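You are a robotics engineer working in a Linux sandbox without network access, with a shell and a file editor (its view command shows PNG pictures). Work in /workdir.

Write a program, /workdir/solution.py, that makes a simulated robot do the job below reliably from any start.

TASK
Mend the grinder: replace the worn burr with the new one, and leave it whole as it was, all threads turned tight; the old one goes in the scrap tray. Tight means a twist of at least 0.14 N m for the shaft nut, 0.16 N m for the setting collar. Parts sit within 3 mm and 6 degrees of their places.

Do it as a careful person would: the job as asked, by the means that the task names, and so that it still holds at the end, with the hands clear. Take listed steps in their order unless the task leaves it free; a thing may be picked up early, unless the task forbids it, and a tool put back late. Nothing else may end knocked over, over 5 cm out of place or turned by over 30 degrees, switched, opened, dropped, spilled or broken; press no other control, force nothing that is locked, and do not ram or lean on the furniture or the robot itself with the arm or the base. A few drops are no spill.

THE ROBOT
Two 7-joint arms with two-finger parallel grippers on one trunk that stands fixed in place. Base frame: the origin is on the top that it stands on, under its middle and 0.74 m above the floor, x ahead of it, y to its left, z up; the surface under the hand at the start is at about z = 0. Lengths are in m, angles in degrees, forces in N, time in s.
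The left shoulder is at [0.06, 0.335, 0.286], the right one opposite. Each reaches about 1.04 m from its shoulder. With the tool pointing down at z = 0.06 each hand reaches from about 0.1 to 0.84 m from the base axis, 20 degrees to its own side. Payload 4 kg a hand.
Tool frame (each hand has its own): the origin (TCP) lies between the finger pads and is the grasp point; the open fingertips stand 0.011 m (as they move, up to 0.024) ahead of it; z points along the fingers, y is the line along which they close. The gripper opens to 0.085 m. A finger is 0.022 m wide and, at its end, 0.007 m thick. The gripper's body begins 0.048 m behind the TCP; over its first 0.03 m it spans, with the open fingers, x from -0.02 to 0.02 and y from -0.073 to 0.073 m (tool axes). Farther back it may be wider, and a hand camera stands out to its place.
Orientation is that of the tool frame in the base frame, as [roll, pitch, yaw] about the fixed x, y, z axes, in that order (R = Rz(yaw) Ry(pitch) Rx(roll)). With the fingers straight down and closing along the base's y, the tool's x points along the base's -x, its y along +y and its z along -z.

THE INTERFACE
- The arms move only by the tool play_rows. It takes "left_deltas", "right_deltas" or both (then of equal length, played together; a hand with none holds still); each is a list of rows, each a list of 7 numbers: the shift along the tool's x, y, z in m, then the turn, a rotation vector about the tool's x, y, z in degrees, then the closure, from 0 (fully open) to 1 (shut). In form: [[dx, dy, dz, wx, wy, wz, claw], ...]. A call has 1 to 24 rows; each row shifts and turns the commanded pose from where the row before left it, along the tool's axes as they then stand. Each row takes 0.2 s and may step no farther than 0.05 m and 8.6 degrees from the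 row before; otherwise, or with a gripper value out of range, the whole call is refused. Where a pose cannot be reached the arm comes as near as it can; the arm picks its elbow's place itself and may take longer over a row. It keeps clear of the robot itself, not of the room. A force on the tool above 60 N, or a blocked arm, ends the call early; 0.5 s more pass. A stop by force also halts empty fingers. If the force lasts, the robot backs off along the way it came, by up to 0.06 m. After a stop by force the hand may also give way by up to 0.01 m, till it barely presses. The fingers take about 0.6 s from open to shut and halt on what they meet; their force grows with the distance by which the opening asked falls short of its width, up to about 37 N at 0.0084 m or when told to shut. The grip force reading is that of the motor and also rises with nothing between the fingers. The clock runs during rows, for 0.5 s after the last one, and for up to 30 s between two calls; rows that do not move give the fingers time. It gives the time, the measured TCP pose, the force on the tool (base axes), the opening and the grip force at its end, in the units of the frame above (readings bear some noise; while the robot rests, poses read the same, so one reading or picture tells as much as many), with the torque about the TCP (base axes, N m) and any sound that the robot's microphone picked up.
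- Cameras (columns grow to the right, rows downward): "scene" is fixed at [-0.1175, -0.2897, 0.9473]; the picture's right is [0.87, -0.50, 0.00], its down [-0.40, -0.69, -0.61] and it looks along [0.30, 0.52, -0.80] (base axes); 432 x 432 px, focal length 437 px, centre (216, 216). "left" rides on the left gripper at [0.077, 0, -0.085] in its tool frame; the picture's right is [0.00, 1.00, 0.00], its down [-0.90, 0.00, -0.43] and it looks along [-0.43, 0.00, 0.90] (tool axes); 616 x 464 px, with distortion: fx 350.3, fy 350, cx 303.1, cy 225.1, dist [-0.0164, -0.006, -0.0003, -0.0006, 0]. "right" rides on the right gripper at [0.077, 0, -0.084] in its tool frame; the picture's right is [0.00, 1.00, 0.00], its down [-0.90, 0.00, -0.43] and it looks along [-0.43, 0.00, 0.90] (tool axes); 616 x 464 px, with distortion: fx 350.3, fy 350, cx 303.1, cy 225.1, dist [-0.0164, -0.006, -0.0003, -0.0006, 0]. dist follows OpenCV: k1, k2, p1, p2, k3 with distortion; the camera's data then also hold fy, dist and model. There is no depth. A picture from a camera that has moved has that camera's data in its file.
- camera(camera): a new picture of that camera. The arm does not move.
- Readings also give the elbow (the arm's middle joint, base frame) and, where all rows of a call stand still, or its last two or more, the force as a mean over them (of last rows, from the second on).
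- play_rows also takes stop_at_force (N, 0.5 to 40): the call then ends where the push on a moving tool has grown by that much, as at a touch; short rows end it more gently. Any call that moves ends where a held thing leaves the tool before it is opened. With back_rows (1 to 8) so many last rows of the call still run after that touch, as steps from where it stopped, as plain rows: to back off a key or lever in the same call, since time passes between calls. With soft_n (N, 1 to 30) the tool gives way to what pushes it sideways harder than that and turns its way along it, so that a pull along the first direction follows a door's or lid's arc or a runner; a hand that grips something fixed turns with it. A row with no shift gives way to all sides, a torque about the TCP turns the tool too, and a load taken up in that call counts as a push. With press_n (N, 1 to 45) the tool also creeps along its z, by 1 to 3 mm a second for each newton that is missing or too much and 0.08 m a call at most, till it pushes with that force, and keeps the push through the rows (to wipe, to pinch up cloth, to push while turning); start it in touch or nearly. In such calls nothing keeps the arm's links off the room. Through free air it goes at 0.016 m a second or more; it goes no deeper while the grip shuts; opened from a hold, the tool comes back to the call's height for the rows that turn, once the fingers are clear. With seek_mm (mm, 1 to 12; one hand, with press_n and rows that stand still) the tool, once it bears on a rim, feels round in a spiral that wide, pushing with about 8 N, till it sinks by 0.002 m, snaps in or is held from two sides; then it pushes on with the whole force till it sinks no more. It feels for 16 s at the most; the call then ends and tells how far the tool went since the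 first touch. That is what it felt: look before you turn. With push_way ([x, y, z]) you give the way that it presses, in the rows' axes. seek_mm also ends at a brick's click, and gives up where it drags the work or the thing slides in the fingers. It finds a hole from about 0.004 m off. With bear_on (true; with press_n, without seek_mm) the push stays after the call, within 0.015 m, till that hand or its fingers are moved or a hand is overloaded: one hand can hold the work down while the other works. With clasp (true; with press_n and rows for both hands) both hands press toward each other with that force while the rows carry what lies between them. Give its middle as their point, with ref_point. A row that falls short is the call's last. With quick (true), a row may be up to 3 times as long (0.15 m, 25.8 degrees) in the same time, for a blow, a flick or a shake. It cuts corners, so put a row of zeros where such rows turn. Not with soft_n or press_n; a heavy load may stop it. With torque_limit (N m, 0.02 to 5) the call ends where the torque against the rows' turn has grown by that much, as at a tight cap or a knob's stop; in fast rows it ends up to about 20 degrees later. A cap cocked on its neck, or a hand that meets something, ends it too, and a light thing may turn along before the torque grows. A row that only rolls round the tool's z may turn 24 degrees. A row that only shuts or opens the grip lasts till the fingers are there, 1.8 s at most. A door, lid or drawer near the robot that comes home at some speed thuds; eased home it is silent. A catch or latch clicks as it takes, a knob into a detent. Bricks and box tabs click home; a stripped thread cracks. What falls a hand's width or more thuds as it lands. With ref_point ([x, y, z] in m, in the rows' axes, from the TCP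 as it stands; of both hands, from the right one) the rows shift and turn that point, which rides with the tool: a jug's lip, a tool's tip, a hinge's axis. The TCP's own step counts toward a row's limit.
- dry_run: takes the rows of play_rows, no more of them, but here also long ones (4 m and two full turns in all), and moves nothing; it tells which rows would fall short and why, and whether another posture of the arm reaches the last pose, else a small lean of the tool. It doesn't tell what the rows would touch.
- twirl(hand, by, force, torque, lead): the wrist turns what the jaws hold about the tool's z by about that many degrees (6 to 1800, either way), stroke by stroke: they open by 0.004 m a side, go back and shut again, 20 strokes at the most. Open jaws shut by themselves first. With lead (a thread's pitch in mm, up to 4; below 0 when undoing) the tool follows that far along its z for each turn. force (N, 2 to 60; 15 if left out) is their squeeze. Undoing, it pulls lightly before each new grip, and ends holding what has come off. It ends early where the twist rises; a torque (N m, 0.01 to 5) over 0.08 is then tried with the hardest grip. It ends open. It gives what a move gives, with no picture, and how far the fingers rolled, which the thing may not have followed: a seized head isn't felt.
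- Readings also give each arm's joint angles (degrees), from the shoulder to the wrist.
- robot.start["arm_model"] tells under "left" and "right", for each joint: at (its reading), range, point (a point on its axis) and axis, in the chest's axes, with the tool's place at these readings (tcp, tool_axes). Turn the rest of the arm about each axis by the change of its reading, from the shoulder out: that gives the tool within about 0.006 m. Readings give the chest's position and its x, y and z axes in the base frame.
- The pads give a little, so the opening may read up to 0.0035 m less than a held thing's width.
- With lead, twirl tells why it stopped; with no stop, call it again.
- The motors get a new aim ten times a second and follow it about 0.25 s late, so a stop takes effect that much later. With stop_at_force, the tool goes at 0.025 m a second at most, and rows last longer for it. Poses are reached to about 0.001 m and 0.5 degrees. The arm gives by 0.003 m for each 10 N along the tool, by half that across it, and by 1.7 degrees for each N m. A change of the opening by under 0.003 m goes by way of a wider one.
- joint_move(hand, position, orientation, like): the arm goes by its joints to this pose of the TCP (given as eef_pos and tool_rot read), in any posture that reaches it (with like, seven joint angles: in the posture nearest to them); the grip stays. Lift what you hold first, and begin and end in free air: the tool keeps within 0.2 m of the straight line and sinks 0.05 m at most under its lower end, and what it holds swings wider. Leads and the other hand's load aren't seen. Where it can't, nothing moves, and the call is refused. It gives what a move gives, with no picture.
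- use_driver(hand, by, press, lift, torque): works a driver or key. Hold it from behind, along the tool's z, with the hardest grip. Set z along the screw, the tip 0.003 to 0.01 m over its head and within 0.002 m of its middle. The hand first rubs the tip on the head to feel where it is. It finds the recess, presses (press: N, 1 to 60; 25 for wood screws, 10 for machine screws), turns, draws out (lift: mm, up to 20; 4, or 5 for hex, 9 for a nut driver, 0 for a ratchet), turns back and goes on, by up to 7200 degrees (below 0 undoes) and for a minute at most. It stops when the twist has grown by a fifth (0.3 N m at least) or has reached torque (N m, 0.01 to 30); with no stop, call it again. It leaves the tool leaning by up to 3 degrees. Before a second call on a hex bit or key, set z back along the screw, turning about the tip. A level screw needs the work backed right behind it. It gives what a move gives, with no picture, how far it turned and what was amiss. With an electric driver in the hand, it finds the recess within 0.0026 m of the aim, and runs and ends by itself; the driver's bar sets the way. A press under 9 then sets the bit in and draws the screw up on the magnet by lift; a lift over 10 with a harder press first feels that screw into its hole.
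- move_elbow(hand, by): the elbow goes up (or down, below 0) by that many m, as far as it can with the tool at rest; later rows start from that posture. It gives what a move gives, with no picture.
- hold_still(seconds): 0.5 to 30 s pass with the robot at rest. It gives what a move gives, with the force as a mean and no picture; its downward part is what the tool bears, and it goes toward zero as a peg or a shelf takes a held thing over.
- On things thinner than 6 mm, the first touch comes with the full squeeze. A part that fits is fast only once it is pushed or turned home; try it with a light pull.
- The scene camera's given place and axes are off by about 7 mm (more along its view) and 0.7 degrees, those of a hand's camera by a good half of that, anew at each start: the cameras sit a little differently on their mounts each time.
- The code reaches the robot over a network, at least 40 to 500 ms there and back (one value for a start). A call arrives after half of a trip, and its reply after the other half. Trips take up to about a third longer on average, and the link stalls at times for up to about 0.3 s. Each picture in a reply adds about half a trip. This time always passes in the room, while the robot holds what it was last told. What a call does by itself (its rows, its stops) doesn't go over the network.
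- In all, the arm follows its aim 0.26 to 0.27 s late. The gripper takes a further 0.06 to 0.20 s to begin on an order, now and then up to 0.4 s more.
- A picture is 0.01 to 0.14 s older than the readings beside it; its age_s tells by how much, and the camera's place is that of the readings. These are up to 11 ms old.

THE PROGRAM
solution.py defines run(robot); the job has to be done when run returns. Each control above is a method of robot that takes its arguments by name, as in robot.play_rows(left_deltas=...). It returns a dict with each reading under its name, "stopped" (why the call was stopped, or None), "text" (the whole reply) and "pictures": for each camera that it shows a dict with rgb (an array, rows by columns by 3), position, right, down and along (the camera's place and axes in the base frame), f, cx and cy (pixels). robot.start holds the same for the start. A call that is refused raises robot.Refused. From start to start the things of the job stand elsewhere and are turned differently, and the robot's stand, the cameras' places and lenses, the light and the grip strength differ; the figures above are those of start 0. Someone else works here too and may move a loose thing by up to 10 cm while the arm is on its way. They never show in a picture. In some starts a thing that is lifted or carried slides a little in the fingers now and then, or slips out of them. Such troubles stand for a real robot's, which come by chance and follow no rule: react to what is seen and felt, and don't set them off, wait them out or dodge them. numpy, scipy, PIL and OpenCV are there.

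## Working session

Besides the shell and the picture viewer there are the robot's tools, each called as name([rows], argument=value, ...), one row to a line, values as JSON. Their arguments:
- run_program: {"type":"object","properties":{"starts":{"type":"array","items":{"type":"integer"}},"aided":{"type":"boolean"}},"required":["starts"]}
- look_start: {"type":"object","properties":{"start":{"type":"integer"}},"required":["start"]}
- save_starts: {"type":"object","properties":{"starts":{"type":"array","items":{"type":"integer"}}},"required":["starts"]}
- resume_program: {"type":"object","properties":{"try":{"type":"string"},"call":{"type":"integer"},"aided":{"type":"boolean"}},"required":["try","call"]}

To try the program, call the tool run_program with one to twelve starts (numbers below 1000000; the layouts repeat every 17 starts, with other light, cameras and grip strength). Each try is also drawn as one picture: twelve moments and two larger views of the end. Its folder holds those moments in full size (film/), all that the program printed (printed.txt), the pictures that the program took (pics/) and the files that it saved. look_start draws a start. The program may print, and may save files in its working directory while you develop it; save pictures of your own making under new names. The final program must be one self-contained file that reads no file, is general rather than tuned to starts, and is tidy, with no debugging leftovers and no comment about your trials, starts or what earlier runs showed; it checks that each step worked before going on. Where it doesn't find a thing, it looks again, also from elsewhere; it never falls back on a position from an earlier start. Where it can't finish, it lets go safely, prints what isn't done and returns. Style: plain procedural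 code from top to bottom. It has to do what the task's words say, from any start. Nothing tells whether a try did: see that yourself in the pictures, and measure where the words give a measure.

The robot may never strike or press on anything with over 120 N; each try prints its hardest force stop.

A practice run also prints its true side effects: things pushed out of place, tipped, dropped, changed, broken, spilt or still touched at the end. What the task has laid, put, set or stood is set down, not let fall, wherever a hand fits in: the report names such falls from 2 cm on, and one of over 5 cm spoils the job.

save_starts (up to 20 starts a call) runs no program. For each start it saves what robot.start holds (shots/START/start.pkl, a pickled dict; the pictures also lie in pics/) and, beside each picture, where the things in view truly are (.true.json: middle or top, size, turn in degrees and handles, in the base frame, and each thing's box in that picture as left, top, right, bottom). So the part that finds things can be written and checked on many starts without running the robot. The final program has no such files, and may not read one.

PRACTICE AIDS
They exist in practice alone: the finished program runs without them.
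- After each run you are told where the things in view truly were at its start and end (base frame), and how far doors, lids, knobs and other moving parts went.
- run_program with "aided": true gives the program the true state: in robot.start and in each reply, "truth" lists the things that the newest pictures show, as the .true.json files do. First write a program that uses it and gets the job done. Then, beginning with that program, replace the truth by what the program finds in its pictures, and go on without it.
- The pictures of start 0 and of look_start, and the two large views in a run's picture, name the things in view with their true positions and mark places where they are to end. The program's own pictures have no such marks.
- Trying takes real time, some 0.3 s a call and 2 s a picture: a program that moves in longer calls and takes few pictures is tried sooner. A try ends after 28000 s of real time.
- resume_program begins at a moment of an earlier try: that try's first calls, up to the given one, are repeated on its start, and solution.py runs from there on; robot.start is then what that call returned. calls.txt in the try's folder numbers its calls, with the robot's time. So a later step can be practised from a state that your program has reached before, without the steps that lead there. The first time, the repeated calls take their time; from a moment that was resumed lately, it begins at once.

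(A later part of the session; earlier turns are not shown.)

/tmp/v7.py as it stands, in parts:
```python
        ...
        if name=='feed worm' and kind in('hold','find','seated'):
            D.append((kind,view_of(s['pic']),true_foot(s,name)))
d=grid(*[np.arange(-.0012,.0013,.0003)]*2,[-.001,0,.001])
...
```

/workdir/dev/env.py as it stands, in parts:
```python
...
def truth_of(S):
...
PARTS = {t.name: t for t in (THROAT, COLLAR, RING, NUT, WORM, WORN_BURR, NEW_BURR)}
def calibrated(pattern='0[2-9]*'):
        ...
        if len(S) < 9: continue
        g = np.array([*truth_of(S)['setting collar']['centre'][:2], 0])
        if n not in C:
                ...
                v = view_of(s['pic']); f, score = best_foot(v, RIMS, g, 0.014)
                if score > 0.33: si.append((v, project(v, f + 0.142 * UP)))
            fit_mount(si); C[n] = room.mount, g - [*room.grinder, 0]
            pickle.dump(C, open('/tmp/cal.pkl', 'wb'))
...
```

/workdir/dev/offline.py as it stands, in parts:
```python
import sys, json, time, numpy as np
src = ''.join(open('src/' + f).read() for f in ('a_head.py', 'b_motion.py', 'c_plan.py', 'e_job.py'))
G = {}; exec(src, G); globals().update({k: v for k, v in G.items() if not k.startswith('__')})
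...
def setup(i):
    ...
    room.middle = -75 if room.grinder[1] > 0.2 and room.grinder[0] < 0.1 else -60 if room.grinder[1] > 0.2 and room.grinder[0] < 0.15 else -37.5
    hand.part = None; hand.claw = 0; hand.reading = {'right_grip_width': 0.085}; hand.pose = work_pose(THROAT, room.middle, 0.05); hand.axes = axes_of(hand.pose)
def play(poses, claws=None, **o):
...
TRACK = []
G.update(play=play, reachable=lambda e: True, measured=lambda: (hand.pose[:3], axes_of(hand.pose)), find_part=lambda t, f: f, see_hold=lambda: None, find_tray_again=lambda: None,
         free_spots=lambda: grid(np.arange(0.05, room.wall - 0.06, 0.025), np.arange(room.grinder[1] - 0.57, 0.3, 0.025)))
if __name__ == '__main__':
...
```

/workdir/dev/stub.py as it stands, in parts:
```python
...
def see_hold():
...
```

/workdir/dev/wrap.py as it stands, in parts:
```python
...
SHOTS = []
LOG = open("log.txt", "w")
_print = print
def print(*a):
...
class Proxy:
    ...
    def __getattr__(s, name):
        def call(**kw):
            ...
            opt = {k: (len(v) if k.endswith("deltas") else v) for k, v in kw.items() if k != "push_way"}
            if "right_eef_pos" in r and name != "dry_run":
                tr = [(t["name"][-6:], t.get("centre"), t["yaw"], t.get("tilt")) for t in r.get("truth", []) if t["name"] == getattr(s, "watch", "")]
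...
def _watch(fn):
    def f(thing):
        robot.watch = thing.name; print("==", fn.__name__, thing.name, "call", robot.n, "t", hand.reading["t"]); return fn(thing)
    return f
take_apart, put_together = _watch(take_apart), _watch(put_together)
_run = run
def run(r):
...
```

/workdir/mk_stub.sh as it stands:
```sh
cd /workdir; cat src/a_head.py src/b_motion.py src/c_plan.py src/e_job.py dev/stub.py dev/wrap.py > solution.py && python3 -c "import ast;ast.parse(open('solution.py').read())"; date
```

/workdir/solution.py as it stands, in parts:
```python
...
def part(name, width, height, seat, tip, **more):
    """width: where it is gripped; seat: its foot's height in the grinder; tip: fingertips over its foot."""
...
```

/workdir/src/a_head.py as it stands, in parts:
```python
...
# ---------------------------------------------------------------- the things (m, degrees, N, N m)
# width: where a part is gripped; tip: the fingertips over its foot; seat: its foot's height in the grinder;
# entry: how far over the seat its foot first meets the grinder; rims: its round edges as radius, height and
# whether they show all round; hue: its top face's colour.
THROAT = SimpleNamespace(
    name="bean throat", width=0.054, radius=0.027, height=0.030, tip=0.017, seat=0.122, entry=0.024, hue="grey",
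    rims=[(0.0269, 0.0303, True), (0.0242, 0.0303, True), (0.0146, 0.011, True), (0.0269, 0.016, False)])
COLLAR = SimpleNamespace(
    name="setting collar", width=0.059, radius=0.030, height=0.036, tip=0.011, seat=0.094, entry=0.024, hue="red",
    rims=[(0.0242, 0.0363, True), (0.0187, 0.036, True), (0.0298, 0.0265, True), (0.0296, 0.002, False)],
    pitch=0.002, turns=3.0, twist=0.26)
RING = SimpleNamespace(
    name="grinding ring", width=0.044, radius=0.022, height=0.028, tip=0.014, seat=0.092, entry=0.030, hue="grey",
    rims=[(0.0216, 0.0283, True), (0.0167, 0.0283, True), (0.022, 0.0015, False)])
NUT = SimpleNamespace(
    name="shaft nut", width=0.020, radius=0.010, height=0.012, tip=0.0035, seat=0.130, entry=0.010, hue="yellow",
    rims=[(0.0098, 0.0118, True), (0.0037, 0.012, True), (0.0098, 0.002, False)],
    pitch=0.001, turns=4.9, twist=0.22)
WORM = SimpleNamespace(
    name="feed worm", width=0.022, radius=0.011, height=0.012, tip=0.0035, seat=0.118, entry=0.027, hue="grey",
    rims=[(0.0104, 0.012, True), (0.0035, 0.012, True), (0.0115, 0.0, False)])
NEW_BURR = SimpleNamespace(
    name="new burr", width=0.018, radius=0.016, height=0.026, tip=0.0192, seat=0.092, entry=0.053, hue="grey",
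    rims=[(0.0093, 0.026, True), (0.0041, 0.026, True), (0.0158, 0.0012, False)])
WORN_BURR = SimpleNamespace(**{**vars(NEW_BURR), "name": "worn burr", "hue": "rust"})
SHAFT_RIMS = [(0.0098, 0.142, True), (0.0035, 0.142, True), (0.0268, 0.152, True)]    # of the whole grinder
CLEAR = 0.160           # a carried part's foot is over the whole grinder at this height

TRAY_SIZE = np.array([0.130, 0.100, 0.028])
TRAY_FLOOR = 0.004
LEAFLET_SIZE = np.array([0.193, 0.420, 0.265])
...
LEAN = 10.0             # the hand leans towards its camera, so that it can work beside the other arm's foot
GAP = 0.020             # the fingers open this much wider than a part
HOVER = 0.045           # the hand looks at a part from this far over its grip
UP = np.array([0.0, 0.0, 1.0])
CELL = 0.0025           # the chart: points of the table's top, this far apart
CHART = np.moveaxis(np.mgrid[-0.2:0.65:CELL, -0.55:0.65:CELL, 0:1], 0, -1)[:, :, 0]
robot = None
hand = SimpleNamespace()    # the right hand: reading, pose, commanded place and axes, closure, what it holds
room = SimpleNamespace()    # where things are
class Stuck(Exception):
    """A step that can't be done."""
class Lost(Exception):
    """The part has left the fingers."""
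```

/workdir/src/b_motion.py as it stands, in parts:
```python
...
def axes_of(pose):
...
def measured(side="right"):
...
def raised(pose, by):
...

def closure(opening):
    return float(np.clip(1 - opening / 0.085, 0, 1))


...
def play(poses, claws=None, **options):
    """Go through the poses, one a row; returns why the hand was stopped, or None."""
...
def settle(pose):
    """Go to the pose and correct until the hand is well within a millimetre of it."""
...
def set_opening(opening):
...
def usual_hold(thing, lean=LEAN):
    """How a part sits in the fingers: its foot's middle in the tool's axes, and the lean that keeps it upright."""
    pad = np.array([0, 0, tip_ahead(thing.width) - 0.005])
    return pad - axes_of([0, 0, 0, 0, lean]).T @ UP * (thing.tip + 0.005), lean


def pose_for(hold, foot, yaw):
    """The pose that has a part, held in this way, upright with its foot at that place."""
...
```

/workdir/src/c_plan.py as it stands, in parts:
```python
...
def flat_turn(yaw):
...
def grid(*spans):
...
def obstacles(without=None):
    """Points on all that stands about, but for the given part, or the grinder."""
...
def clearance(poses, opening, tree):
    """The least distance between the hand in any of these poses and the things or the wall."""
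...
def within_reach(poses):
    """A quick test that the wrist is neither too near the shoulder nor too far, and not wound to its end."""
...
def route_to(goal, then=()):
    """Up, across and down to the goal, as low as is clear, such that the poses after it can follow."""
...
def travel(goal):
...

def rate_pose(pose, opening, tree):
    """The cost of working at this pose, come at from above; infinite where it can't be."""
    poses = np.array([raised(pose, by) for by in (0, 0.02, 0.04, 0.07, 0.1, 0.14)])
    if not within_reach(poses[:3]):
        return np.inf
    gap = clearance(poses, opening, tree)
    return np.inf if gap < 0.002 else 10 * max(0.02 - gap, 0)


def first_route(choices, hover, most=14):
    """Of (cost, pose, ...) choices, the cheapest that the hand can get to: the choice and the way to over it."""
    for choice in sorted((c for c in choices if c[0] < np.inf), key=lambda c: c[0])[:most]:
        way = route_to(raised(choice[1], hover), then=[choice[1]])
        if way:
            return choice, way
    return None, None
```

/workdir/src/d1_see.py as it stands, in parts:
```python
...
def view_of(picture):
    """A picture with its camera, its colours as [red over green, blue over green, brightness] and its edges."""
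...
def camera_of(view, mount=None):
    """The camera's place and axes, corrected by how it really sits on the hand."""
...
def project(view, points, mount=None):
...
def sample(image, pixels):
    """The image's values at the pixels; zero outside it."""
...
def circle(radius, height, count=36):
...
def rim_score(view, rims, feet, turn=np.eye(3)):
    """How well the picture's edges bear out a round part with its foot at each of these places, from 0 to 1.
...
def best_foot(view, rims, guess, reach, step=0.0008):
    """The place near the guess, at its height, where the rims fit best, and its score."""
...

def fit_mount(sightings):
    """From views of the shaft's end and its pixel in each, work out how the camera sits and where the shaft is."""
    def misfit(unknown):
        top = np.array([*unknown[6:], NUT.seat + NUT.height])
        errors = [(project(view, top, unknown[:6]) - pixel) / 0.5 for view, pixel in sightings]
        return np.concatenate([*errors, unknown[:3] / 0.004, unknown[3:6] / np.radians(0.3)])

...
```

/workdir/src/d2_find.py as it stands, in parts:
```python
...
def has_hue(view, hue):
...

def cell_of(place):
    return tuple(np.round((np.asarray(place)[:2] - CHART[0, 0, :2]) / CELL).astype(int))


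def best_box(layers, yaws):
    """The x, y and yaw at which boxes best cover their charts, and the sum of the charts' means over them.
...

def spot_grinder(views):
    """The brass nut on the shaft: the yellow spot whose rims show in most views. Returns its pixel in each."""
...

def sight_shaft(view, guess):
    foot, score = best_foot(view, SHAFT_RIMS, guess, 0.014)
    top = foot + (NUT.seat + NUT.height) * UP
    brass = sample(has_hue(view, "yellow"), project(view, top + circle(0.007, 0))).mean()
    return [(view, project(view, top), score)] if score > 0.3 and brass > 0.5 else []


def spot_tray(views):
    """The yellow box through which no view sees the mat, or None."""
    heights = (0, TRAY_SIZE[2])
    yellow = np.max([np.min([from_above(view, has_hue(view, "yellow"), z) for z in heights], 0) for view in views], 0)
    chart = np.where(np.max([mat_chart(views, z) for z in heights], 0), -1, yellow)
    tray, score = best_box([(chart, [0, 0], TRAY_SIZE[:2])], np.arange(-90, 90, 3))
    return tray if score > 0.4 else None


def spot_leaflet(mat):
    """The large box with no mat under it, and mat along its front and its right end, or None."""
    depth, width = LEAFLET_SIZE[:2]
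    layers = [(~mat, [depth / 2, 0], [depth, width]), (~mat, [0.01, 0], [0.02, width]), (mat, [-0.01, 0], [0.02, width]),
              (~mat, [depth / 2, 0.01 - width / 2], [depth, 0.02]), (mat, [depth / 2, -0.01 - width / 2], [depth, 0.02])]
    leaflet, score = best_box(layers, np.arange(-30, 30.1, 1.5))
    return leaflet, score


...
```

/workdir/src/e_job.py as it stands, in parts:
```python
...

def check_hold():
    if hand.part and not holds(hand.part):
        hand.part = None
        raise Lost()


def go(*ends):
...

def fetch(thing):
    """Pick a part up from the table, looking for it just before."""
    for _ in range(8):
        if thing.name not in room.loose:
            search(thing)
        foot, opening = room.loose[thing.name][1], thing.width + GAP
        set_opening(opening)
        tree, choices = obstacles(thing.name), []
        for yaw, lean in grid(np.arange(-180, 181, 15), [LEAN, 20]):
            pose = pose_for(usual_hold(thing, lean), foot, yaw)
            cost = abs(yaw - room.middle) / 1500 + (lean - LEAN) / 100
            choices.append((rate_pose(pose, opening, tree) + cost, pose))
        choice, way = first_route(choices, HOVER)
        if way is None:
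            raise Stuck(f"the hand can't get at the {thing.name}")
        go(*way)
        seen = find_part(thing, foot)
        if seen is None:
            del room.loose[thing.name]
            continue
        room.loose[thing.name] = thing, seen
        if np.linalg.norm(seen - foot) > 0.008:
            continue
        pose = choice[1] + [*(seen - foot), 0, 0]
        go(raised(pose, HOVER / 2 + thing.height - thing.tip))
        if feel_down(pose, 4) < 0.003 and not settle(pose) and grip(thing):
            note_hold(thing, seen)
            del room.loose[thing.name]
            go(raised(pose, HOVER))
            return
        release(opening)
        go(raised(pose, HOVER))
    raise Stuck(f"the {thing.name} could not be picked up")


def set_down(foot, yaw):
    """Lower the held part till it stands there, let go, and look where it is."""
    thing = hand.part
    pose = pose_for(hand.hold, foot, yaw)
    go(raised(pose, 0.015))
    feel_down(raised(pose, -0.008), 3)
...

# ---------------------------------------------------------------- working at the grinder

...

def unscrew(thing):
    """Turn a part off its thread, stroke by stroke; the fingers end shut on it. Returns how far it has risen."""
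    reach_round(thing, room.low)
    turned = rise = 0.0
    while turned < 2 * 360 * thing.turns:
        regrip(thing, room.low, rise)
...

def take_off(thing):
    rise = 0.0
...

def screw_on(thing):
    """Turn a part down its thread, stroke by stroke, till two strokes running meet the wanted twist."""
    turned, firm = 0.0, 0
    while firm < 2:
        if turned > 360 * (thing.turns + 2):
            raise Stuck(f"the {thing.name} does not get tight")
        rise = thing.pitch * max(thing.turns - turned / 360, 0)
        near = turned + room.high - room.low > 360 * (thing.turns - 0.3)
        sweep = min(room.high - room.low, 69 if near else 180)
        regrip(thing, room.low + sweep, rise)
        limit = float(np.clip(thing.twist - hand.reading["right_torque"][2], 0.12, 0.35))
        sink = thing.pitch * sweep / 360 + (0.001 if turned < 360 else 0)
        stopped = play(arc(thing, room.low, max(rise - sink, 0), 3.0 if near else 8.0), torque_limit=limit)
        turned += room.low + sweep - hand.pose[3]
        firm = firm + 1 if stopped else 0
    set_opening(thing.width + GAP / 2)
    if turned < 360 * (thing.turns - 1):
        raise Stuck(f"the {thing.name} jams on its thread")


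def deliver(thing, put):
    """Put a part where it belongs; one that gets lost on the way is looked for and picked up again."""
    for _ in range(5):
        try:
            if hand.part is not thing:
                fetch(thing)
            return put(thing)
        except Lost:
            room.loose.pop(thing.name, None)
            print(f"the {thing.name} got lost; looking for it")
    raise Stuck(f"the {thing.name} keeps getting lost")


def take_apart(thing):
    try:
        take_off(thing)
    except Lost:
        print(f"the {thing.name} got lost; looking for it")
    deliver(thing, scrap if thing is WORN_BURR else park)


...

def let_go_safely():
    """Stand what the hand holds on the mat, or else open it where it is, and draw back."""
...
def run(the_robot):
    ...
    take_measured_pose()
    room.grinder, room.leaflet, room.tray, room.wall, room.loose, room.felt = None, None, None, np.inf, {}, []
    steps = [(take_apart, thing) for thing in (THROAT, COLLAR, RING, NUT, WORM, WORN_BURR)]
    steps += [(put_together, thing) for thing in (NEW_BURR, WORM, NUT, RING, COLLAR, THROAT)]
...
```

```bash
cd /workdir && cat >> dev/env.py <<'E'
def baked(v):
    v.position, v.axes = camera_of(v); return v
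def unmount(): room.mount=np.zeros(6); room.shift=np.zeros(3)
E
sed -i "s/D.append((kind,view_of(s\['pic'\])/D.append((kind,baked(view_of(s['pic']))/; s/^d=grid/unmount(); d=grid/" /tmp/v7.py; python3 /tmp/v7.py | sed 's/np.float..//g' | awk 'NR<=26'
```

```text
0.0094 [(0.24), (0.34), (0.33)]
0.0096 [(0.29), (0.38), (0.34)]
0.0098 [(0.38), (0.46), (0.36)]
0.01 [(0.43), (0.55), (0.43)]
0.0102 [(0.43), (0.6), (0.48)]
0.0104 [(0.39), (0.6), (0.51)]
0.0106 [(0.32), (0.58), (0.52)]
0.0108 [(0.27), (0.54), (0.52)]
hole 0.003 [(0.14), (0.27), (0.02)]
hole 0.0032 [(0.13), (0.28), (0.02)]
hole 0.0034 [(0.13), (0.29), (0.03)]
hole 0.0036 [(0.13), (0.29), (0.07)]
hole 0.0038 [(0.14), (0.29), (0.12)]
hole 0.004 [(0.15), (0.29), (0.19)]
hole 0.0042 [(0.17), (0.28), (0.26)]
hole 0.0044 [(0.19), (0.28), (0.33)]
hole 0.0046 [(0.21), (0.27), (0.37)]
hole 0.0048 [(0.22), (0.27), (0.4)]
foot 0 0.009 [(0.01), (-0.04), (0.03)]
foot 0 0.0094 [(0.1), (-0.03), (0.09)]
foot 0 0.0098 [(0.27), (0.04), (0.21)]
foot 0 0.0102 [(0.36), (0.17), (0.36)]
foot 0 0.0106 [(0.26), (0.29), (0.48)]
foot 0 0.011 [(0.12), (0.35), (0.51)]
foot 0 0.0114 [(0.06), (0.35), (0.43)]
foot 0 0.0118 [(0.05), (0.37), (0.3)]
```

```bash
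cd /workdir && sed -i 's/rims=\[(0.0104, 0.012, True), (0.0035, 0.012, True), (0.0115, 0.0, False)\]/rims=[(0.0102, 0.012, True), (0.0044, 0.012, True), (0.0105, 0.0, False)]/' src/a_head.py && cat > /tmp/v8.py <<'E'
exec(open('/workdir/dev/env.py').read())
import collections
res=collections.defaultdict(list)
order=['new burr','feed worm','shaft nut','grinding ring','setting collar','bean throat']
for n,S in calibrated():
    v=view_of(S[1]['pic'])
    pts=grid(np.arange(.15,.4,.01),np.arange(-.38,-.2,.01),[0])
    room.mat=np.median(sample(v.colour,project(v,pts)),0)[:2]
    T=truth_of(S)
    for s in S[8:]:
        kind,_,name=s['tag'].partition(' ')
        if kind=='tray':
            tt=np.array([*T["scrap"]["top"][:2], T["scrap"]["yaw"]]); t=spot_tray([view_of(s['pic'])])
            print(n,'tray',None if t is None else ((t-tt)*[1000,1000,1]).round(0))
        if np.linalg.norm(s['pose'][:2]-room.grinder)>0.03: continue
        v=view_of(s['pic'])
        tests=[]
        if kind=='seated':
            tests.append((name,'present'))
            if name!='bean throat': tests.append((order[order.index(name)+1],'absent'))
        if kind=='hold': tests.append((name.replace('worn','new'),'absent/held'))
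        for nm,state in tests:
            th=PARTS[nm]
            g=np.array([*room.grinder,th.seat])
            d=grid([-.0005,0,.0005],[-.0005,0,.0005],np.arange(-0.002,0.02,0.0005))
            sc=rim_score(v,[r for r in th.rims if r[0]>0.005],g+d)
            hue=sample(has_hue(v,th.hue),project(v,g+circle((th.rims[0][0]+th.rims[1][0])/2,th.height))).mean()
            res[nm,state].append([sc[d[:,2]<0.0022].max(),d[sc.argmax(),2]*1000,sc[d[:,2]>0.004].max(),hue])
np.set_printoptions(suppress=True,linewidth=200)
for k in sorted(res):
    a=np.array(res[k]); print(k,len(a),' min',a.min(0).round(2),' max',a.max(0).round(2))
E
time python3 /tmp/v8.py
```

```text
026_start0 tray [ 1. -1.  0.]
027_start106 tray [  0.  -2. 179.]
027_start110 tray [ -0.  -1. 180.]
027_start112 tray [ 1. -0.  0.]
029_start120 tray [-0. -0.  0.]
029_start121 tray [-0.  2. -1.]
029_start122 tray [ 1. -1.  1.]
029_start124 tray [ -2.  -1. 181.]
029_start125 tray [ -2.   0. 183.]
029_start126 tray [-1.  0. -1.]
029_start128 tray [-0.  0. -2.]
029_start130 tray [ 1. -1. -1.]
029_start131 tray [ -2.   1. 180.]
029_start133 tray [ -2.   2. 180.]
029_start134 tray [ 1. -1.  1.]
('bean throat', 'absent') 3  min [ 0.12 -1.    0.11  0.16]  max [0.13 5.   0.13 0.39]
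('bean throat', 'absent/held') 31  min [ 0.02 -2.    0.03  0.34]  max [ 0.19 19.5   0.14  0.74]
('bean throat', 'present') 14  min [ 0.55 -0.5   0.2   1.  ]  max [0.62 2.   0.32 1.  ]
('feed worm', 'absent') 3  min [ 0.18 -2.    0.09  1.  ]  max [ 0.2  -2.    0.12  1.  ]
('feed worm', 'absent/held') 8  min [ 0.13 -2.    0.03  0.56]  max [0.22 2.5  0.13 1.  ]
('feed worm', 'present') 3  min [0.46 1.   0.18 1.  ]  max [0.49 3.   0.31 1.  ]
('grinding ring', 'absent') 3  min [0.16 3.5  0.17 0.7 ]  max [0.18 8.5  0.22 0.81]
('grinding ring', 'absent/held') 8  min [ 0.06 -2.    0.04  0.44]  max [0.11 4.5  0.11 0.83]
('grinding ring', 'present') 3  min [0.42 0.   0.29 0.81]  max [0.45 0.5  0.37 0.81]
('new burr', 'absent/held') 7  min [ 0.05 -1.    0.04  0.82]  max [0.11 7.5  0.13 1.  ]
('new burr', 'present') 3  min [0.36 0.5  0.28 1.  ]  max [0.41 3.   0.39 1.  ]
('setting collar', 'absent') 3  min [ 0.18 -2.    0.06  0.  ]  max [ 0.21 -1.5   0.1   0.  ]
('setting collar', 'absent/held') 8  min [ 0.12 -2.    0.1   0.53]  max [ 0.14 19.5   0.15  0.61]
('setting collar', 'present') 3  min [0.55 0.   0.33 1.  ]  max [0.57 0.5  0.43 1.  ]
('shaft nut', 'absent') 3  min [ 0.17 -2.    0.02  0.  ]  max [ 0.21 -1.5   0.06  0.  ]
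('shaft nut', 'absent/held') 8  min [ 0.09 -2.    0.06  0.  ]  max [ 0.17 16.5   0.16  0.19]
('shaft nut', 'present') 3  min [ 0.63 -1.5   0.18  1.  ]  max [0.65 0.   0.23 1.  ]
real	0m15.841s
user	0m15.544s
sys	0m0.272s
```

```bash
cd /workdir && python3 - <<'E'
p='src/d2_find.py'; s=open(p).read()
s=s.replace('''def cell_of(place):
    return tuple(np.round((np.asarray(place)[:2] - CHART[0, 0, :2]) / CELL).astype(int))


''','''def shows_face(view, thing, foot):
    """Whether the part's own colour is seen where its top face would be."""
    face = circle((thing.rims[0][0] + thing.rims[1][0]) / 2, thing.height)
    return sample(has_hue(view, thing.hue), project(view, foot + face)).mean() > 0.5


def away_from(place, distance):
    return np.linalg.norm(CHART[..., :2] - place[:2], axis=-1) > distance


''')
a=s.index('def spot_grinder'); b=s.index('def spot_tray')
s=s[:a]+'''def sight_shaft(view, guess):
    """The view and the pixel of the nut on the shaft's end, in a list that is empty if it isn't seen there."""
    foot, score = best_foot(view, SHAFT_RIMS, np.array([*guess[:2], 0]), 0.014)
    seen = score > 0.3 and shows_face(view, NUT, foot + NUT.seat * UP)
    return [(view, project(view, foot + (NUT.seat + NUT.height) * UP), score)] if seen else []


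def spot_grinder(views):
    """Of the small yellow spots, the one that most views bear out as the shaft's nut: its place and sightings."""
    best = 0, None, []
    for view in views:
        yellow = from_above(view, has_hue(view, "yellow"), NUT.seat + NUT.height) > 0.5
        _, _, stats, middles = cv2.connectedComponentsWithStats(yellow.astype(np.uint8))
        for area, (column, row) in zip(stats[:, cv2.CC_STAT_AREA] * CELL ** 2, middles):
            if 0.0001 < area < 0.0008:
                place = CHART[round(row), round(column), :2]
                sightings = [sighting for other in views for sighting in sight_shaft(other, place)]
                total = sum(score for _, _, score in sightings)
                if len(sightings) > 1 and total > best[0]:
                    best = total, place, sightings
    return best[1:]


'''+s[b:]
s=s.replace("    return leaflet, score\n","    return leaflet if score > 4.3 else None\n")
s+='''

def spot_part(thing, views):
    """The foot of the part where it stands on the mat, or None; places that proved empty count for less."""
    allowed = away_from(room.grinder, 0.045)
    for other, foot in room.loose.values():
        if other is not thing:
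            allowed &= away_from(foot, other.radius + 0.012)
    doubt = sum(0.12 * ~away_from(place, 0.01) for place in room.empty)
    scores = np.array([cv2.dilate(part_scores(thing, view, allowed), np.ones((3, 3), np.uint8)) - doubt for view in views])
    total = np.maximum(scores - 0.2, 0).sum(0) * (scores.max(0) > 0.38)
    if not total.any():
        return None
    cell = np.unravel_index(total.argmax(), total.shape)
    return best_foot(views[scores[:, cell[0], cell[1]].argmax()], thing.rims, CHART[cell], 0.006)[0]


# ---------------------------------------------------------------- looking

def look_round(lookouts):
    """Go from one lookout to the next; after each, give all the views so far."""
    views = []
    set_opening(0.085)
    for pose in lookouts:
        way = route_to(pose)
        if way:
            go(*way)
            views.append(look())
            yield views


def survey():
    """Find the grinder, the scrap tray, the leaflet, the wall, the free part of the mat and the new burr."""
    go(np.array([min(hand.pose[0], 0.33), hand.pose[1], LOOKOUTS[0, 2], hand.pose[3], 0]))
    for views in look_round(LOOKOUTS):
        if len(views) < 5:
            continue
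        patch = grid(np.arange(0.15, 0.4, 0.01), np.arange(-0.38, -0.1, 0.01), [0])
        colours = np.vstack([sample(view.colour, project(view, patch)) for view in views])
        room.mat = np.median(colours[colours[:, 2] > 0, :2], axis=0)
        room.grinder, room.sightings = spot_grinder(views)
        if room.grinder is None:
            continue
        fit_mount()
        mat = mat_chart(views)
        room.tray, room.leaflet = spot_tray(views), spot_leaflet(mat)
        room.wall = CHART[mat.sum(1) * CELL > 0.1, 0, 0].max()
        room.free = cv2.distanceTransform(cv2.medianBlur(mat.astype(np.uint8), 7), cv2.DIST_L2, 5) * CELL
        if room.tray is not None and room.leaflet is not None:
            foot = spot_part(NEW_BURR, views)
            if foot is not None:
                room.loose[NEW_BURR.name] = NEW_BURR, foot
                return
    raise Stuck("the grinder, the new burr, the scrap tray and the leaflet are not all to be seen")


def calibrate():
    """Look at the shaft's end from near by and from three sides, which tells how the camera sits on the hand."""
    travel(work_pose(THROAT, -75, 0.14))
    choose_strokes()
    close = []
    for yaw, rise in ((-75, 0.14), (room.high, 0.06), (room.low, 0.045), (room.middle, 0.08), (room.high, 0.1)):
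        if len(close) < 3:
            travel(work_pose(THROAT, yaw, rise))
            close += sight_shaft(look(), room.grinder)
    room.sightings += close
    if len(close) < 2 or fit_mount() > 4:
        raise Stuck("the views of the grinder's shaft don't agree")


def find_part(thing, foot):
    """Where the part stands that should stand about there, or None."""
    view = look()
    seen, score = best_foot(view, thing.rims, foot, 0.012)
    return seen if score > 0.35 and shows_face(view, thing, seen) else spot_part(thing, [view])


def search(thing):
    for views in look_round(LOOKOUTS[[2, 3, 5, 6, 7, 1, 4, 0]]):
        foot = spot_part(thing, views)
        if foot is not None:
            room.loose[thing.name] = thing, foot
            return
    raise Stuck(f"the {thing.name} is nowhere to be seen")


def find_tray():
    """Look for the tray from where the hand is, and then from higher up."""
    tray = spot_tray([look()])
    for pose in LOOKOUTS[[1, 4, 2, 0]]:
        if tray is None:
            travel(pose)
            tray = spot_tray([look()])
    if tray is None:
        raise Stuck("the scrap tray is nowhere to be seen")
    room.tray = tray


def hold_has_kept():
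    """Look whether the held part has slid down or tilted between the pads, and note how it sits now."""
    thing, view, (place, axes) = hand.part, look(), measured()
    upright = axes @ axes_of([0, 0, 0, 0, hand.hold[1]]).T
    pads = place + axes @ hand.hold[0] + upright @ UP * (thing.tip + 0.005)
    shifts = grid([-0.0005, 0, 0.0005], [-0.0005, 0, 0.0005], np.arange(-0.014, 0.005, 0.0005))
    best = 0, None, 0, 0
    for tilt in np.arange(-24, 25, 3):
        turn = upright @ Rotation.from_euler("y", tilt, degrees=True).as_matrix()
        feet = pads + (shifts - UP * (thing.tip + 0.005)) @ turn.T
        scores = rim_score(view, thing.rims, feet, turn) - 0.004 * abs(tilt) - 4 * np.abs(shifts[:, 2])
        if scores.max() > best[0]:
            best = scores.max(), feet[scores.argmax()], shifts[scores.argmax(), 2], tilt
    score, foot, slide, tilt = best
    kept = score > 0.2 and abs(slide) < 0.003 and abs(tilt) < 5
    if score > 0.2 and not kept:
        hand.hold = axes.T @ (foot - place) * [1, 0, 1], hand.hold[1] - tilt
    return kept


def rise_on_shaft(thing):
    """How far over its seat the part is seen in the grinder: 0 if it is home, None if it isn't there."""
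    rims = [rim for rim in thing.rims if rim[0] > 0.005]
    shifts = grid([-0.0005, 0, 0.0005], [-0.0005, 0, 0.0005], np.arange(-0.002, 0.025, 0.0005))
    feet, rise = shifts + [*room.grinder, thing.seat], None
    for yaw in (room.middle, room.high, room.low):
        travel(work_pose(thing, yaw, 0.19 - thing.seat - thing.tip))
        view = look()
        scores = rim_score(view, rims, feet)
        if scores.max() > 0.28 and shows_face(view, thing, feet[scores.argmax()]):
            if scores[shifts[:, 2] < 0.0022].max() > 0.8 * scores.max():
                return 0
            rise = shifts[scores.argmax(), 2]
    return rise
'''
open(p,'w').write(s)

p='src/d1_see.py'; s=open(p).read()
s=s.replace('''def fit_mount(sightings):
    """From views of the shaft's end and its pixel in each, work out how the camera sits and where the shaft is."""''','''def fit_mount():
    """From the sightings of the shaft's end, work out how the camera sits and where the shaft is.

    Returns the worst misfit in pixels."""''')
s=s.replace("for view, pixel in sightings]","for view, pixel, _ in room.sightings]")
open(p,'w').write(s)

p='src/a_head.py'; s=open(p).read()
s=s.replace('''UP = np.array([0.0, 0.0, 1.0])
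''','''LOOKOUTS = np.array([[0.27, -0.20, 0.40, 90, 0], [0.26, -0.18, 0.40, 0, 0], [0.24, 0.10, 0.40, 0, 0],
                     [0.22, 0.02, 0.40, -80, 0], [0.26, -0.18, 0.40, -90, 0], [0.10, 0.08, 0.36, -60, 0],
                     [0.14, 0.17, 0.36, 0, 0], [0.12, -0.10, 0.36, -30, 0]])
UP = np.array([0.0, 0.0, 1.0])
''')
open(p,'w').write(s)

p='src/b_motion.py'; s=open(p).read()
s=s.replace('''def closure(opening):''','''def backed(pose, by):
    """The pose drawn back along the fingers."""
    return pose - np.array([*axes_of(pose)[:, 2] * by, 0, 0])


def closure(opening):''')
s=s.replace('''    return pad - axes_of([0, 0, 0, 0, lean]).T @ UP * (thing.tip + 0.005), lean
''','''    height = max(thing.tip + 0.005, 0.0066 + 0.011 * abs(np.sin(np.radians(lean))))
    return pad - axes_of([0, 0, 0, 0, lean]).T @ UP * height, lean
''')
open(p,'w').write(s)

p='src/c_plan.py'; s=open(p).read()
a=s.index('def rate_pose')
s=s[:a]+'''def rate_pose(pose, opening, tree):
    """The cost of working at this pose, come at from above and then along the fingers; infinite where it can't be."""
    hover = backed(pose, HOVER)
    poses = np.array([pose, backed(pose, HOVER / 2), *(raised(hover, by) for by in (0, 0.025, 0.055, 0.095))])
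    if not within_reach(poses[:3]):
        return np.inf
    gap = clearance(poses, opening, tree)
    return np.inf if gap < 0.002 else 10 * max(0.02 - gap, 0)


def first_route(choices, most=24):
    """Of (cost, pose, ...) choices, the cheapest that the hand can get to: the choice and the way to over it."""
    for choice in sorted((c for c in choices if c[0] < np.inf), key=lambda c: c[0])[:most]:
        way = route_to(backed(choice[1], HOVER), then=[choice[1]])
        if way:
            return choice, way
    return None, None
'''
open(p,'w').write(s)

p='src/e_job.py'; s=open(p).read()
a=s.index('def fetch'); b=s.index('# ---------------------------------------------------------------- working at the grinder')
s=s[:a]+'''def fetch(thing):
    """Pick a part up from the mat, looking for it just before."""
    opening, room.empty = thing.width + GAP, []
    for _ in range(10):
        if thing.name not in room.loose:
            search(thing)
        foot = room.loose[thing.name][1]
        set_opening(opening)
        tree, choices = obstacles(thing.name), []
        for yaw, lean in grid(np.arange(-180, 181, 15), [LEAN, 20, 30, 0, -15, -30, -45]):
            pose = pose_for(usual_hold(thing, lean), foot, yaw)
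            cost = abs(yaw - room.middle) / 1500 + 0.1 * (lean != LEAN) + abs(lean - LEAN) / 400
            choices.append((rate_pose(pose, opening, tree) + cost, pose))
        choice, way = first_route(choices)
        if way is None:
            raise Stuck(f"the hand can't get at the {thing.name}")
        go(*way)
        seen = find_part(thing, foot)
        if seen is None:
            room.empty.append(room.loose.pop(thing.name)[1])
            continue
        room.loose[thing.name] = thing, seen
        if np.linalg.norm(seen - foot) > 0.008:
            continue
        pose = choice[1] + [*(seen - foot), 0, 0]
        go(backed(pose, 0.015 + thing.height - thing.tip))
        if feel_down(pose, 4) < 0.003 and not settle(pose) and grip(thing):
            note_hold(thing, seen)
            del room.loose[thing.name]
            return go(backed(pose, HOVER))
        release(opening)
        go(backed(pose, HOVER))
    raise Stuck(f"the {thing.name} could not be picked up")


def set_down(foot, yaw):
    """Lower the held part till it stands there, let go, and look where it is."""
    thing = hand.part
    hold_has_kept()
    pose = pose_for(hand.hold, foot, yaw)
    go(raised(pose, 0.015))
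    feel_down(raised(pose, -0.008), 3)
    check_hold()
    release(thing.width + GAP)
    go(backed(pose, HOVER))
    seen = find_part(thing, foot)
    if seen is None:
        raise Lost()
    room.loose[thing.name] = thing, seen


def park(thing):
    """Stand the held part on a free spot of the mat."""
    tree, choices = obstacles(), []
    spots = CHART[::10, ::10][room.free[::10, ::10] > 0.05]
    for foot in spots[(spots[:, 0] > 0.08) & (spots[:, 1] < room.grinder[1])]:
        space = tree.query(foot + 0.01 * UP)[0] - thing.radius
        for yaw in room.middle + np.array([0, -30, 30, -60, 60, -90]):
            pose = pose_for(hand.hold, foot, yaw)
            if space > 0.04 and within_reach(raised(pose, 0.25)[None]):
                cost = np.linalg.norm(foot[:2] - room.grinder) / 3 + abs(yaw - room.middle) / 500 + 2 * max(0.07 - space, 0)
                choices.append((rate_pose(pose, thing.width + GAP, tree) + cost, pose, foot))
    choice, way = first_route(choices)
    if way is None:
        raise Stuck(f"no room to stand the {thing.name}")
    go(*way)
    set_down(choice[2], choice[1][3])


def scrap(thing):
    """Stand the held part in the scrap tray, looking for the tray just before."""
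    for _ in range(5):
        tree, choices = obstacles(), []
        for shift in grid([0, -0.02, 0.02], [0, -0.01, 0.01], [TRAY_FLOOR]):
            foot = flat_turn(room.tray[2]) @ shift + [*room.tray[:2], 0]
            for yaw in np.arange(-150, 91, 15):
                pose = pose_for(hand.hold, foot, yaw)
                cost = 3 * np.linalg.norm(shift[:2]) + abs(yaw - room.middle) / 1500
                choices.append((rate_pose(pose, thing.width + GAP, tree) + cost, pose, foot))
        choice, way = first_route(choices)
        if way is None:
            raise Stuck("the hand can't get into the scrap tray")
        go(*way)
        before = room.tray
        find_tray()
        if np.linalg.norm(room.tray[:2] - before[:2]) < 0.01 and np.allclose(hand.pose, way[-1]):
            return set_down(choice[2], choice[1][3])
    raise Stuck("the scrap tray does not stay in its place")


'''+s[b:]
s=s.replace('''    check_hold()
    see_hold()


def arc''','''    check_hold()


def arc''')
s=s.replace('''def unscrew(thing):
    """Turn a part off its thread, stroke by stroke; the fingers end shut on it. Returns how far it has risen."""
    reach_round(thing, room.low)
    turned = rise = 0.0
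    while turned < 2 * 360 * thing.turns:''','''def unscrew(thing, rise):
    """Turn a part off its thread, stroke by stroke; the fingers end shut on it. Returns how far it has risen."""
    reach_round(thing, room.low, rise)
    turned = 360 * min(rise / thing.pitch, thing.turns)
    while turned < 2 * 360 * thing.turns:''')
a=s.index('def take_off'); b=s.index('def screw_on')
s=s[:a]+'''def take_off(thing, rise=0.0):
    if thing.pitch:
        rise = unscrew(thing, rise)
    else:
        reach_round(thing, room.middle, rise)
        if not grip(thing):
            raise Stuck(f"the fingers don't find the {thing.name}")
    lift_out(thing, rise)


def lower_in(thing):
    """Lower the held part onto its seat or its thread's first turn, feeling for it where it catches."""
    rise = thing.pitch * thing.turns
    pose = work_pose(thing, room.middle, rise, hand.hold)
    settle(raised(pose, thing.entry))
    check_hold()
    for _ in range(4):
        over = feel_down(raised(hand.pose, pose[2] - 0.004 - hand.pose[2]), 4) - 0.004
        check_hold()
        if over < 0.002:
            release(thing.width + (GAP if thing.width > 0.03 else GAP / 2))
            return True
        play([hand.pose] * 4, press_n=6, seek_mm=4, push_way=(-hand.axes[2]).tolist())
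    go(raised(hand.pose, pose[2] + CLEAR - thing.seat - rise - hand.pose[2]))
    return False


def fit(thing):
    """Put the held part in; if it sits badly in the fingers or won't go, stand it down and grip it afresh."""
    for attempt in range(5):
        if attempt or abs(hand.hold[1] - LEAN) > 1:
            park(thing)
            fetch(thing)
        travel(work_pose(thing, room.middle, CLEAR + 0.02 - thing.seat, hand.hold))
        if (hold_has_kept() or attempt > 1) and lower_in(thing):
            return
    raise Stuck(f"the {thing.name} does not go into its place")


'''+s[b:]
a=s.index('def screw_on'); b=s.index('def let_go_safely')
s=s[:a]+'''def screw_on(thing):
    """Turn a part down its thread till two strokes running meet the twist; returns whether it went all the way.

    Fingers that still turn on when the thread must be at its end are slipping: the lesser twist will do then."""
    turned, firm = 0.0, 0
    while firm < 2 and turned < 360 * (thing.turns + 2.5):
        rise = thing.pitch * max(thing.turns - turned / 360, 0)
        near = turned + room.high - room.low > 360 * (thing.turns - 0.3)
        sweep = min(room.high - room.low, 69 if near else 180)
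        regrip(thing, room.low + sweep, rise)
        twist = thing.twists[1 if turned > 360 * (thing.turns + 1.2) else 0]
        limit = float(np.clip(twist - hand.reading["right_torque"][2], 0.12, 0.35))
        sink = thing.pitch * sweep / 360 + (0.001 if turned < 360 else 0)
        stopped = play(arc(thing, room.low, max(rise - sink, 0), 3.0 if near else 8.0), torque_limit=limit)
        turned += room.low + sweep - hand.pose[3]
        firm = firm + 1 if stopped else 0
    set_opening(thing.width + GAP / 2)
    return firm == 2 and turned > 360 * (thing.turns - 1)


def take_again(thing):
    """Take up a part that was lost or sits badly: from the grinder if it is seen there, else from the mat."""
    print(f"the {thing.name} is not where it should be; taking it up again")
    room.loose.pop(thing.name, None)
    set_opening(thing.width + GAP / 2)
    rise = rise_on_shaft(thing)
    if rise is None:
        fetch(thing)
    else:
        take_off(thing, rise)


def take_apart(thing):
    for take in [take_off] + [take_again] * 4:
        try:
            take(thing)
            return scrap(thing) if thing is WORN_BURR else park(thing)
        except Lost:
            continue
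    raise Stuck(f"the {thing.name} keeps getting lost")


def put_together(thing):
    for take in [fetch] + [take_again] * 4:
        try:
            take(thing)
            fit(thing)
            if (not thing.pitch or screw_on(thing)) and rise_on_shaft(thing) == 0:
                return
        except Lost:
            continue
    raise Stuck(f"the {thing.name} does not stay in its place")


'''+s[b:]
s=s.replace('''    room.grinder, room.leaflet, room.tray, room.wall, room.loose, room.felt = None, None, None, np.inf, {}, []
''','''    room.grinder, room.leaflet, room.tray, room.wall = None, None, None, np.inf
    room.loose, room.empty, room.felt, room.mount, room.shift = {}, [], [], np.zeros(6), np.zeros(3)
''')
open(p,'w').write(s)

p='src/a_head.py'; s=open(p).read()
a=s.index('# width: where'); b=s.index('SHAFT_RIMS')
s=s[:a]+'''# width: where a part is gripped; tip: the fingertips over its foot; seat: its foot's height in the grinder;
# entry: how far over the seat its foot first meets the grinder; hue: its top face's colour; rims: its round edges
# as radius, height and whether they show all round; twists: the one aimed at, and the least that is accepted.
THROAT = SimpleNamespace(
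    name="bean throat", width=0.054, radius=0.027, height=0.030, tip=0.017, seat=0.122, entry=0.024, hue="grey",
    rims=[(0.0269, 0.0303, True), (0.0242, 0.0303, True), (0.0146, 0.011, True), (0.0269, 0.016, False)],
    pitch=0, turns=0)
COLLAR = SimpleNamespace(
    name="setting collar", width=0.059, radius=0.030, height=0.036, tip=0.011, seat=0.094, entry=0.024, hue="red",
    rims=[(0.0242, 0.0363, True), (0.0187, 0.036, True), (0.0298, 0.0265, True), (0.0296, 0.002, False)],
    pitch=0.002, turns=3.0, twists=(0.26, 0.21))
RING = SimpleNamespace(
    name="grinding ring", width=0.044, radius=0.022, height=0.028, tip=0.014, seat=0.092, entry=0.030, hue="grey",
    rims=[(0.0216, 0.0283, True), (0.0167, 0.0283, True), (0.022, 0.0015, False)],
    pitch=0, turns=0)
NUT = SimpleNamespace(
    name="shaft nut", width=0.020, radius=0.010, height=0.012, tip=0.0035, seat=0.130, entry=0.010, hue="yellow",
    rims=[(0.0098, 0.0118, True), (0.0037, 0.012, True), (0.0098, 0.002, False)],
    pitch=0.001, turns=4.9, twists=(0.22, 0.17))
WORM = SimpleNamespace(
    name="feed worm", width=0.022, radius=0.011, height=0.012, tip=0.0035, seat=0.118, entry=0.027, hue="grey",
    rims=[(0.0102, 0.012, True), (0.0044, 0.012, True), (0.0105, 0.0, False)],
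    pitch=0, turns=0)
NEW_BURR = SimpleNamespace(
    name="new burr", width=0.018, radius=0.016, height=0.026, tip=0.0192, seat=0.092, entry=0.053, hue="grey",
    rims=[(0.0093, 0.026, True), (0.0041, 0.026, True), (0.0158, 0.0012, False)],
    pitch=0, turns=0)
WORN_BURR = SimpleNamespace(**{**vars(NEW_BURR), "name": "worn burr", "hue": "rust"})
'''+s[b:]
open(p,'w').write(s)

p='dev/env.py'; s=open(p).read()
s=s.replace("si.append((v, project(v, f + 0.142 * UP)))","si.append((v, project(v, f + 0.142 * UP), score))").replace("fit_mount(si);","room.sightings = si; fit_mount();")
open(p,'w').write(s)
E
cat > /tmp/v9.py <<'E'
exec(open('/workdir/dev/env.py').read())
import collections
res=collections.defaultdict(list)
for n,S in calibrated():
    for s in S[8:]:
        kind,_,name=s['tag'].partition(' ')
        if kind!='hold': continue
        hand.part=PARTS[name]; hand.hold=s['hold']; hand.reading=s['reading']
        look=lambda: view_of(s['pic'])
        k=hold_has_kept()
        res[name].append(k)
        if not k: print(n,name,(hand.hold[0]-s['hold'][0]).round(4),hand.hold[1]-s['hold'][1])
for k in res: print(k,len(res[k]),sum(res[k]))
E
time python3 /tmp/v9.py
```

```text
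027_start109 shaft nut [-0.0002  0.     -0.003 ] 3.0
027_start110 feed worm [-0.0011  0.     -0.0034] 0.0
027_start112 shaft nut [-0.0008  0.     -0.0034] 3.0
bean throat 48 48
setting collar 13 13
grinding ring 13 13
shaft nut 13 11
feed worm 12 11
worn burr 8 8
new burr 14 14
real	0m13.856s
user	0m12.763s
sys	0m0.695s
```

```bash
cd /workdir && python3 - <<'E'
p='dev/offline.py'; s=open(p).read()
s=s.replace("('a_head.py', 'b_motion.py', 'c_plan.py', 'e_job.py')","('a_head.py', 'b_motion.py', 'c_plan.py', 'd1_see.py', 'd2_find.py', 'e_job.py')")
s=s.replace("""see_hold=lambda: None, find_tray_again=lambda: None,
         free_spots=lambda: grid(np.arange(0.05, room.wall - 0.06, 0.025), np.arange(room.grinder[1] - 0.57, 0.3, 0.025)))""","hold_has_kept=lambda: True, find_tray=lambda: None)")
s=s.replace("    hand.part = None; hand.claw = 0;","""    X, Y = CHART[..., 0], CHART[..., 1]; m = (X < room.wall) & (X > room.grinder[0] - 0.22) & (Y > room.grinder[1] - 0.63)
    m &= (obstacles().query(CHART + 0.005 * UP, distance_upper_bound=0.01)[0] > 0.008)
    loc = (CHART[..., :2] - room.tray[:2]) @ flat_turn(room.tray[2])[:2, :2]; m &= ~(np.abs(loc) < TRAY_SIZE[:2] / 2).all(-1)
    m &= ~(np.abs(CHART[..., :2] - room.grinder) < [0.05, 0.06]).all(-1)
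    room.free = cv2.distanceTransform(m.astype('u1'), cv2.DIST_L2, 5) * CELL; room.empty = []
    hand.part = None; hand.claw = 0;""")
open(p,'w').write(s)

p='dev/wrap.py'; s=open(p).read()
s=s.replace('''            if "right_eef_pos" in r''','''            if name == "camera":
                SHOTS.append(dict(tag="/".join(stack[-4:]), n=s.n, watch=getattr(s, "watch", ""), pic=r["pictures"]["right"], reading={k: v for k, v in hand.reading.items() if k not in ("truth", "pictures")}, truth=r.get("truth", []), part=hand.part and hand.part.name, hold=getattr(hand, "hold", None), pose=hand.pose.copy(), mount=room.mount, shift=room.shift, mat=getattr(room, "mat", None), grinder=room.grinder))
                _print(s.n, "/".join(stack[-4:]), "camera", [(t["name"][-6:], t.get("centre"), t["yaw"], t.get("tilt")) for t in r.get("truth", []) if t["name"] == getattr(s, "watch", "")], file=LOG, flush=True)
            elif "right_eef_pos" in r''')
s=s.replace('''_run = run''','''def _note(fn):
    def f(*a):
        r = fn(*a); _print("    >>", fn.__name__, np.round(r, 4) if r is not None else None, np.round(hand.hold[0], 4) if hand.part else "", hand.hold[1] if hand.part else "", file=LOG, flush=True); return r
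    return f
find_part, hold_has_kept, rise_on_shaft, screw_on, lower_in, fit_mount, spot_part, spot_tray, spot_leaflet = map(_note, (find_part, hold_has_kept, rise_on_shaft, screw_on, lower_in, fit_mount, spot_part, spot_tray, spot_leaflet))
_run = run''')
s=s.replace('''print("==", fn.__name__, thing.name, "call", robot.n, "t", hand.reading["t"]);''','''_print("==", fn.__name__, thing.name, "call", robot.n, "t", hand.reading["t"], file=LOG);''')
open(p,'w').write(s)
E
cat > mk.sh <<'E'
# usage: sh mk.sh [extra files...]   (no args: clean build)
cd /workdir; cat src/a_head.py src/b_motion.py src/c_plan.py src/d1_see.py src/d2_find.py src/e_job.py "$@" > solution.py && python3 -c "import ast;ast.parse(open('solution.py').read())"; wc -l solution.py; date
E
nproc; (for i in "0 1 2 3" "4 5 6 7" "8 9 10 11" "12 13 14 15 16"; do python3 dev/offline.py $i & done; wait) | sort -n
```

```text
2
0 [0.164 0.23 ] roat (0.16 0.07 y-37 top 0.22) llar (0.36 0.02 y-37 top 0.23) ring (0.26 0.07 y-37 top 0.22)  nut (0.36 -0.11 y-37 top 0.21) worm (0.31 -0.21 y-37 top 0.21) burr (0.20 -0.08 y-45 top 0.23) new y15 l10 10s
1 [0.164 0.23 ] roat (0.28 -0.01 y-37 top 0.22) llar (0.16 0.07 y-37 top 0.23) ring (0.41 -0.01 y-37 top 0.22)  nut (0.33 -0.11 y-37 top 0.21) worm (0.28 -0.21 y-37 top 0.21) burr (0.16 -0.10 y-30 top 0.23) new y-45 l10 9s
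2 [0.114 0.23 ] roat (0.31 -0.03 y-60 top 0.22) llar (0.36 -0.16 y-60 top 0.23) ring (0.28 -0.26 y-60 top 0.22)  nut (0.16 0.04 y-60 top 0.21) worm (0.38 -0.06 y-60 top 0.21) burr (0.17 -0.08 y-30 top 0.23) new y-60 l10 10s
3 [0.164 0.23 ] roat (0.18 0.07 y-37 top 0.22) llar (0.36 -0.06 y-37 top 0.23) ring (0.28 0.09 y-37 top 0.22)  nut (0.31 0.02 y-37 top 0.21) worm (0.10 0.11 y-67 top 0.21) burr (0.21 -0.10 y-30 top 0.23) new y-30 l10 9s
4 [0.064 0.13 ] roat (0.31 -0.26 y-37 top 0.22) llar (0.26 -0.38 y-37 top 0.23) ring (0.18 0.07 y-37 top 0.22)  nut (0.11 -0.06 y-37 top 0.21) worm (0.33 -0.16 y-67 top 0.21) burr (0.22 -0.10 y-45 top 0.23) new y-15 l10 9s
5 [0.114 0.18 ] roat (0.36 -0.08 y-37 top 0.22) llar (0.33 -0.21 y-37 top 0.23) ring (0.28 -0.33 y-37 top 0.22)  nut (0.11 -0.06 y-37 top 0.21) worm (0.36 -0.31 y-37 top 0.21) burr (0.20 -0.10 y-45 top 0.23) new y-45 l10 10s
6 [0.164 0.23 ] roat (0.18 0.04 y-37 top 0.22) llar (0.33 -0.06 y-37 top 0.23) ring (0.31 -0.18 y-37 top 0.22)  nut (0.41 -0.16 y-37 top 0.21) worm (0.28 -0.28 y-37 top 0.21) burr (0.17 -0.11 y-30 top 0.23) new y-90 l10 11s
7 [0.064 0.13 ] roat (0.31 -0.16 y-37 top 0.22) llar (0.31 -0.33 y-37 top 0.23) ring (0.23 -0.43 y-37 top 0.22)  nut (0.31 -0.43 y-37 top 0.21) worm (0.33 -0.24 y-67 top 0.21) burr (0.20 -0.19 y15 top 0.23) new y-30 l10 8s
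8 [0.064 0.23 ] roat (0.33 -0.11 y-75 top 0.22) llar (0.30 -0.23 y-75 top 0.23) ring (0.30 -0.01 y-75 top 0.22)  nut (0.23 0.01 y-75 top 0.21) worm (0.35 -0.34 y-75 top 0.21) burr (0.18 -0.09 y-60 top 0.23) new y-45 l10 10s
9 [0.164 0.23 ] roat (0.33 -0.08 y-37 top 0.22) llar (0.28 -0.21 y-37 top 0.23) ring (0.16 0.07 y-37 top 0.22)  nut (0.26 -0.01 y-37 top 0.21) worm (0.41 -0.16 y-37 top 0.21) burr (0.16 -0.06 y-30 top 0.23) new y-90 l10 10s
10 [0.164 0.23 ] roat (0.36 -0.06 y-37 top 0.22) llar (0.31 -0.21 y-37 top 0.23) ring (0.16 0.07 y-37 top 0.22)  nut (0.41 -0.16 y-37 top 0.21) worm (0.41 -0.26 y-37 top 0.21) burr (0.20 -0.07 y-30 top 0.23) new y-75 l10 11s
11 missing 'scrap'
12 [0.164 0.23 ] roat (0.16 0.07 y-37 top 0.22) llar (0.36 -0.06 y-37 top 0.23) ring (0.23 0.02 y-37 top 0.22)  nut (0.31 -0.16 y-37 top 0.21) worm (0.41 -0.16 y-37 top 0.21) burr (0.18 -0.13 y-30 top 0.23) new y-45 l10 11s
13 [0.114 0.23 ] roat (0.33 0.02 y-60 top 0.22) llar (0.38 -0.11 y-60 top 0.23) ring (0.28 -0.21 y-60 top 0.22)  nut (0.21 0.07 y-60 top 0.21) worm (0.38 -0.23 y-60 top 0.21) burr (0.20 -0.07 y-60 top 0.23) new y-15 l10 8s
14 [0.164 0.18 ] roat (0.23 0.04 y-37 top 0.22) llar (0.41 -0.11 y-37 top 0.23) ring (0.13 -0.06 y-37 top 0.22)  nut (0.28 -0.03 y-37 top 0.21) worm (0.36 -0.21 y-37 top 0.21) burr (0.22 -0.15 y-45 top 0.23) new y-15 l10 9s
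15 [0.164 0.23 ] roat (0.16 0.09 y-37 top 0.22) llar (0.33 -0.01 y-37 top 0.23) ring (0.36 -0.13 y-37 top 0.22)  nut (0.41 0.04 y-37 top 0.21) worm (0.26 -0.21 y-37 top 0.21) burr (0.18 -0.06 y-45 top 0.23) new y-45 l10 8s
16 [0.164 0.23 ] roat (0.23 0.07 y-37 top 0.22) llar (0.33 -0.06 y-37 top 0.23) ring (0.31 -0.18 y-37 top 0.22)  nut (0.41 -0.16 y-37 top 0.21) worm (0.41 -0.01 y-37 top 0.21) burr (0.17 -0.07 y-45 top 0.23) new y-60 l10 5s
```

```bash
cd /workdir && sed -i 's/room.free\[::10, ::10\] > 0.05\]/room.free[::10, ::10] > thing.radius + 0.02]/; s/if space > 0.04 and within_reach/if space > 0.025 and within_reach/' src/e_job.py && sh mk.sh dev/wrap.py
```

```text
1061 solution.py
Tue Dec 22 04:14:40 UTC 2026
```

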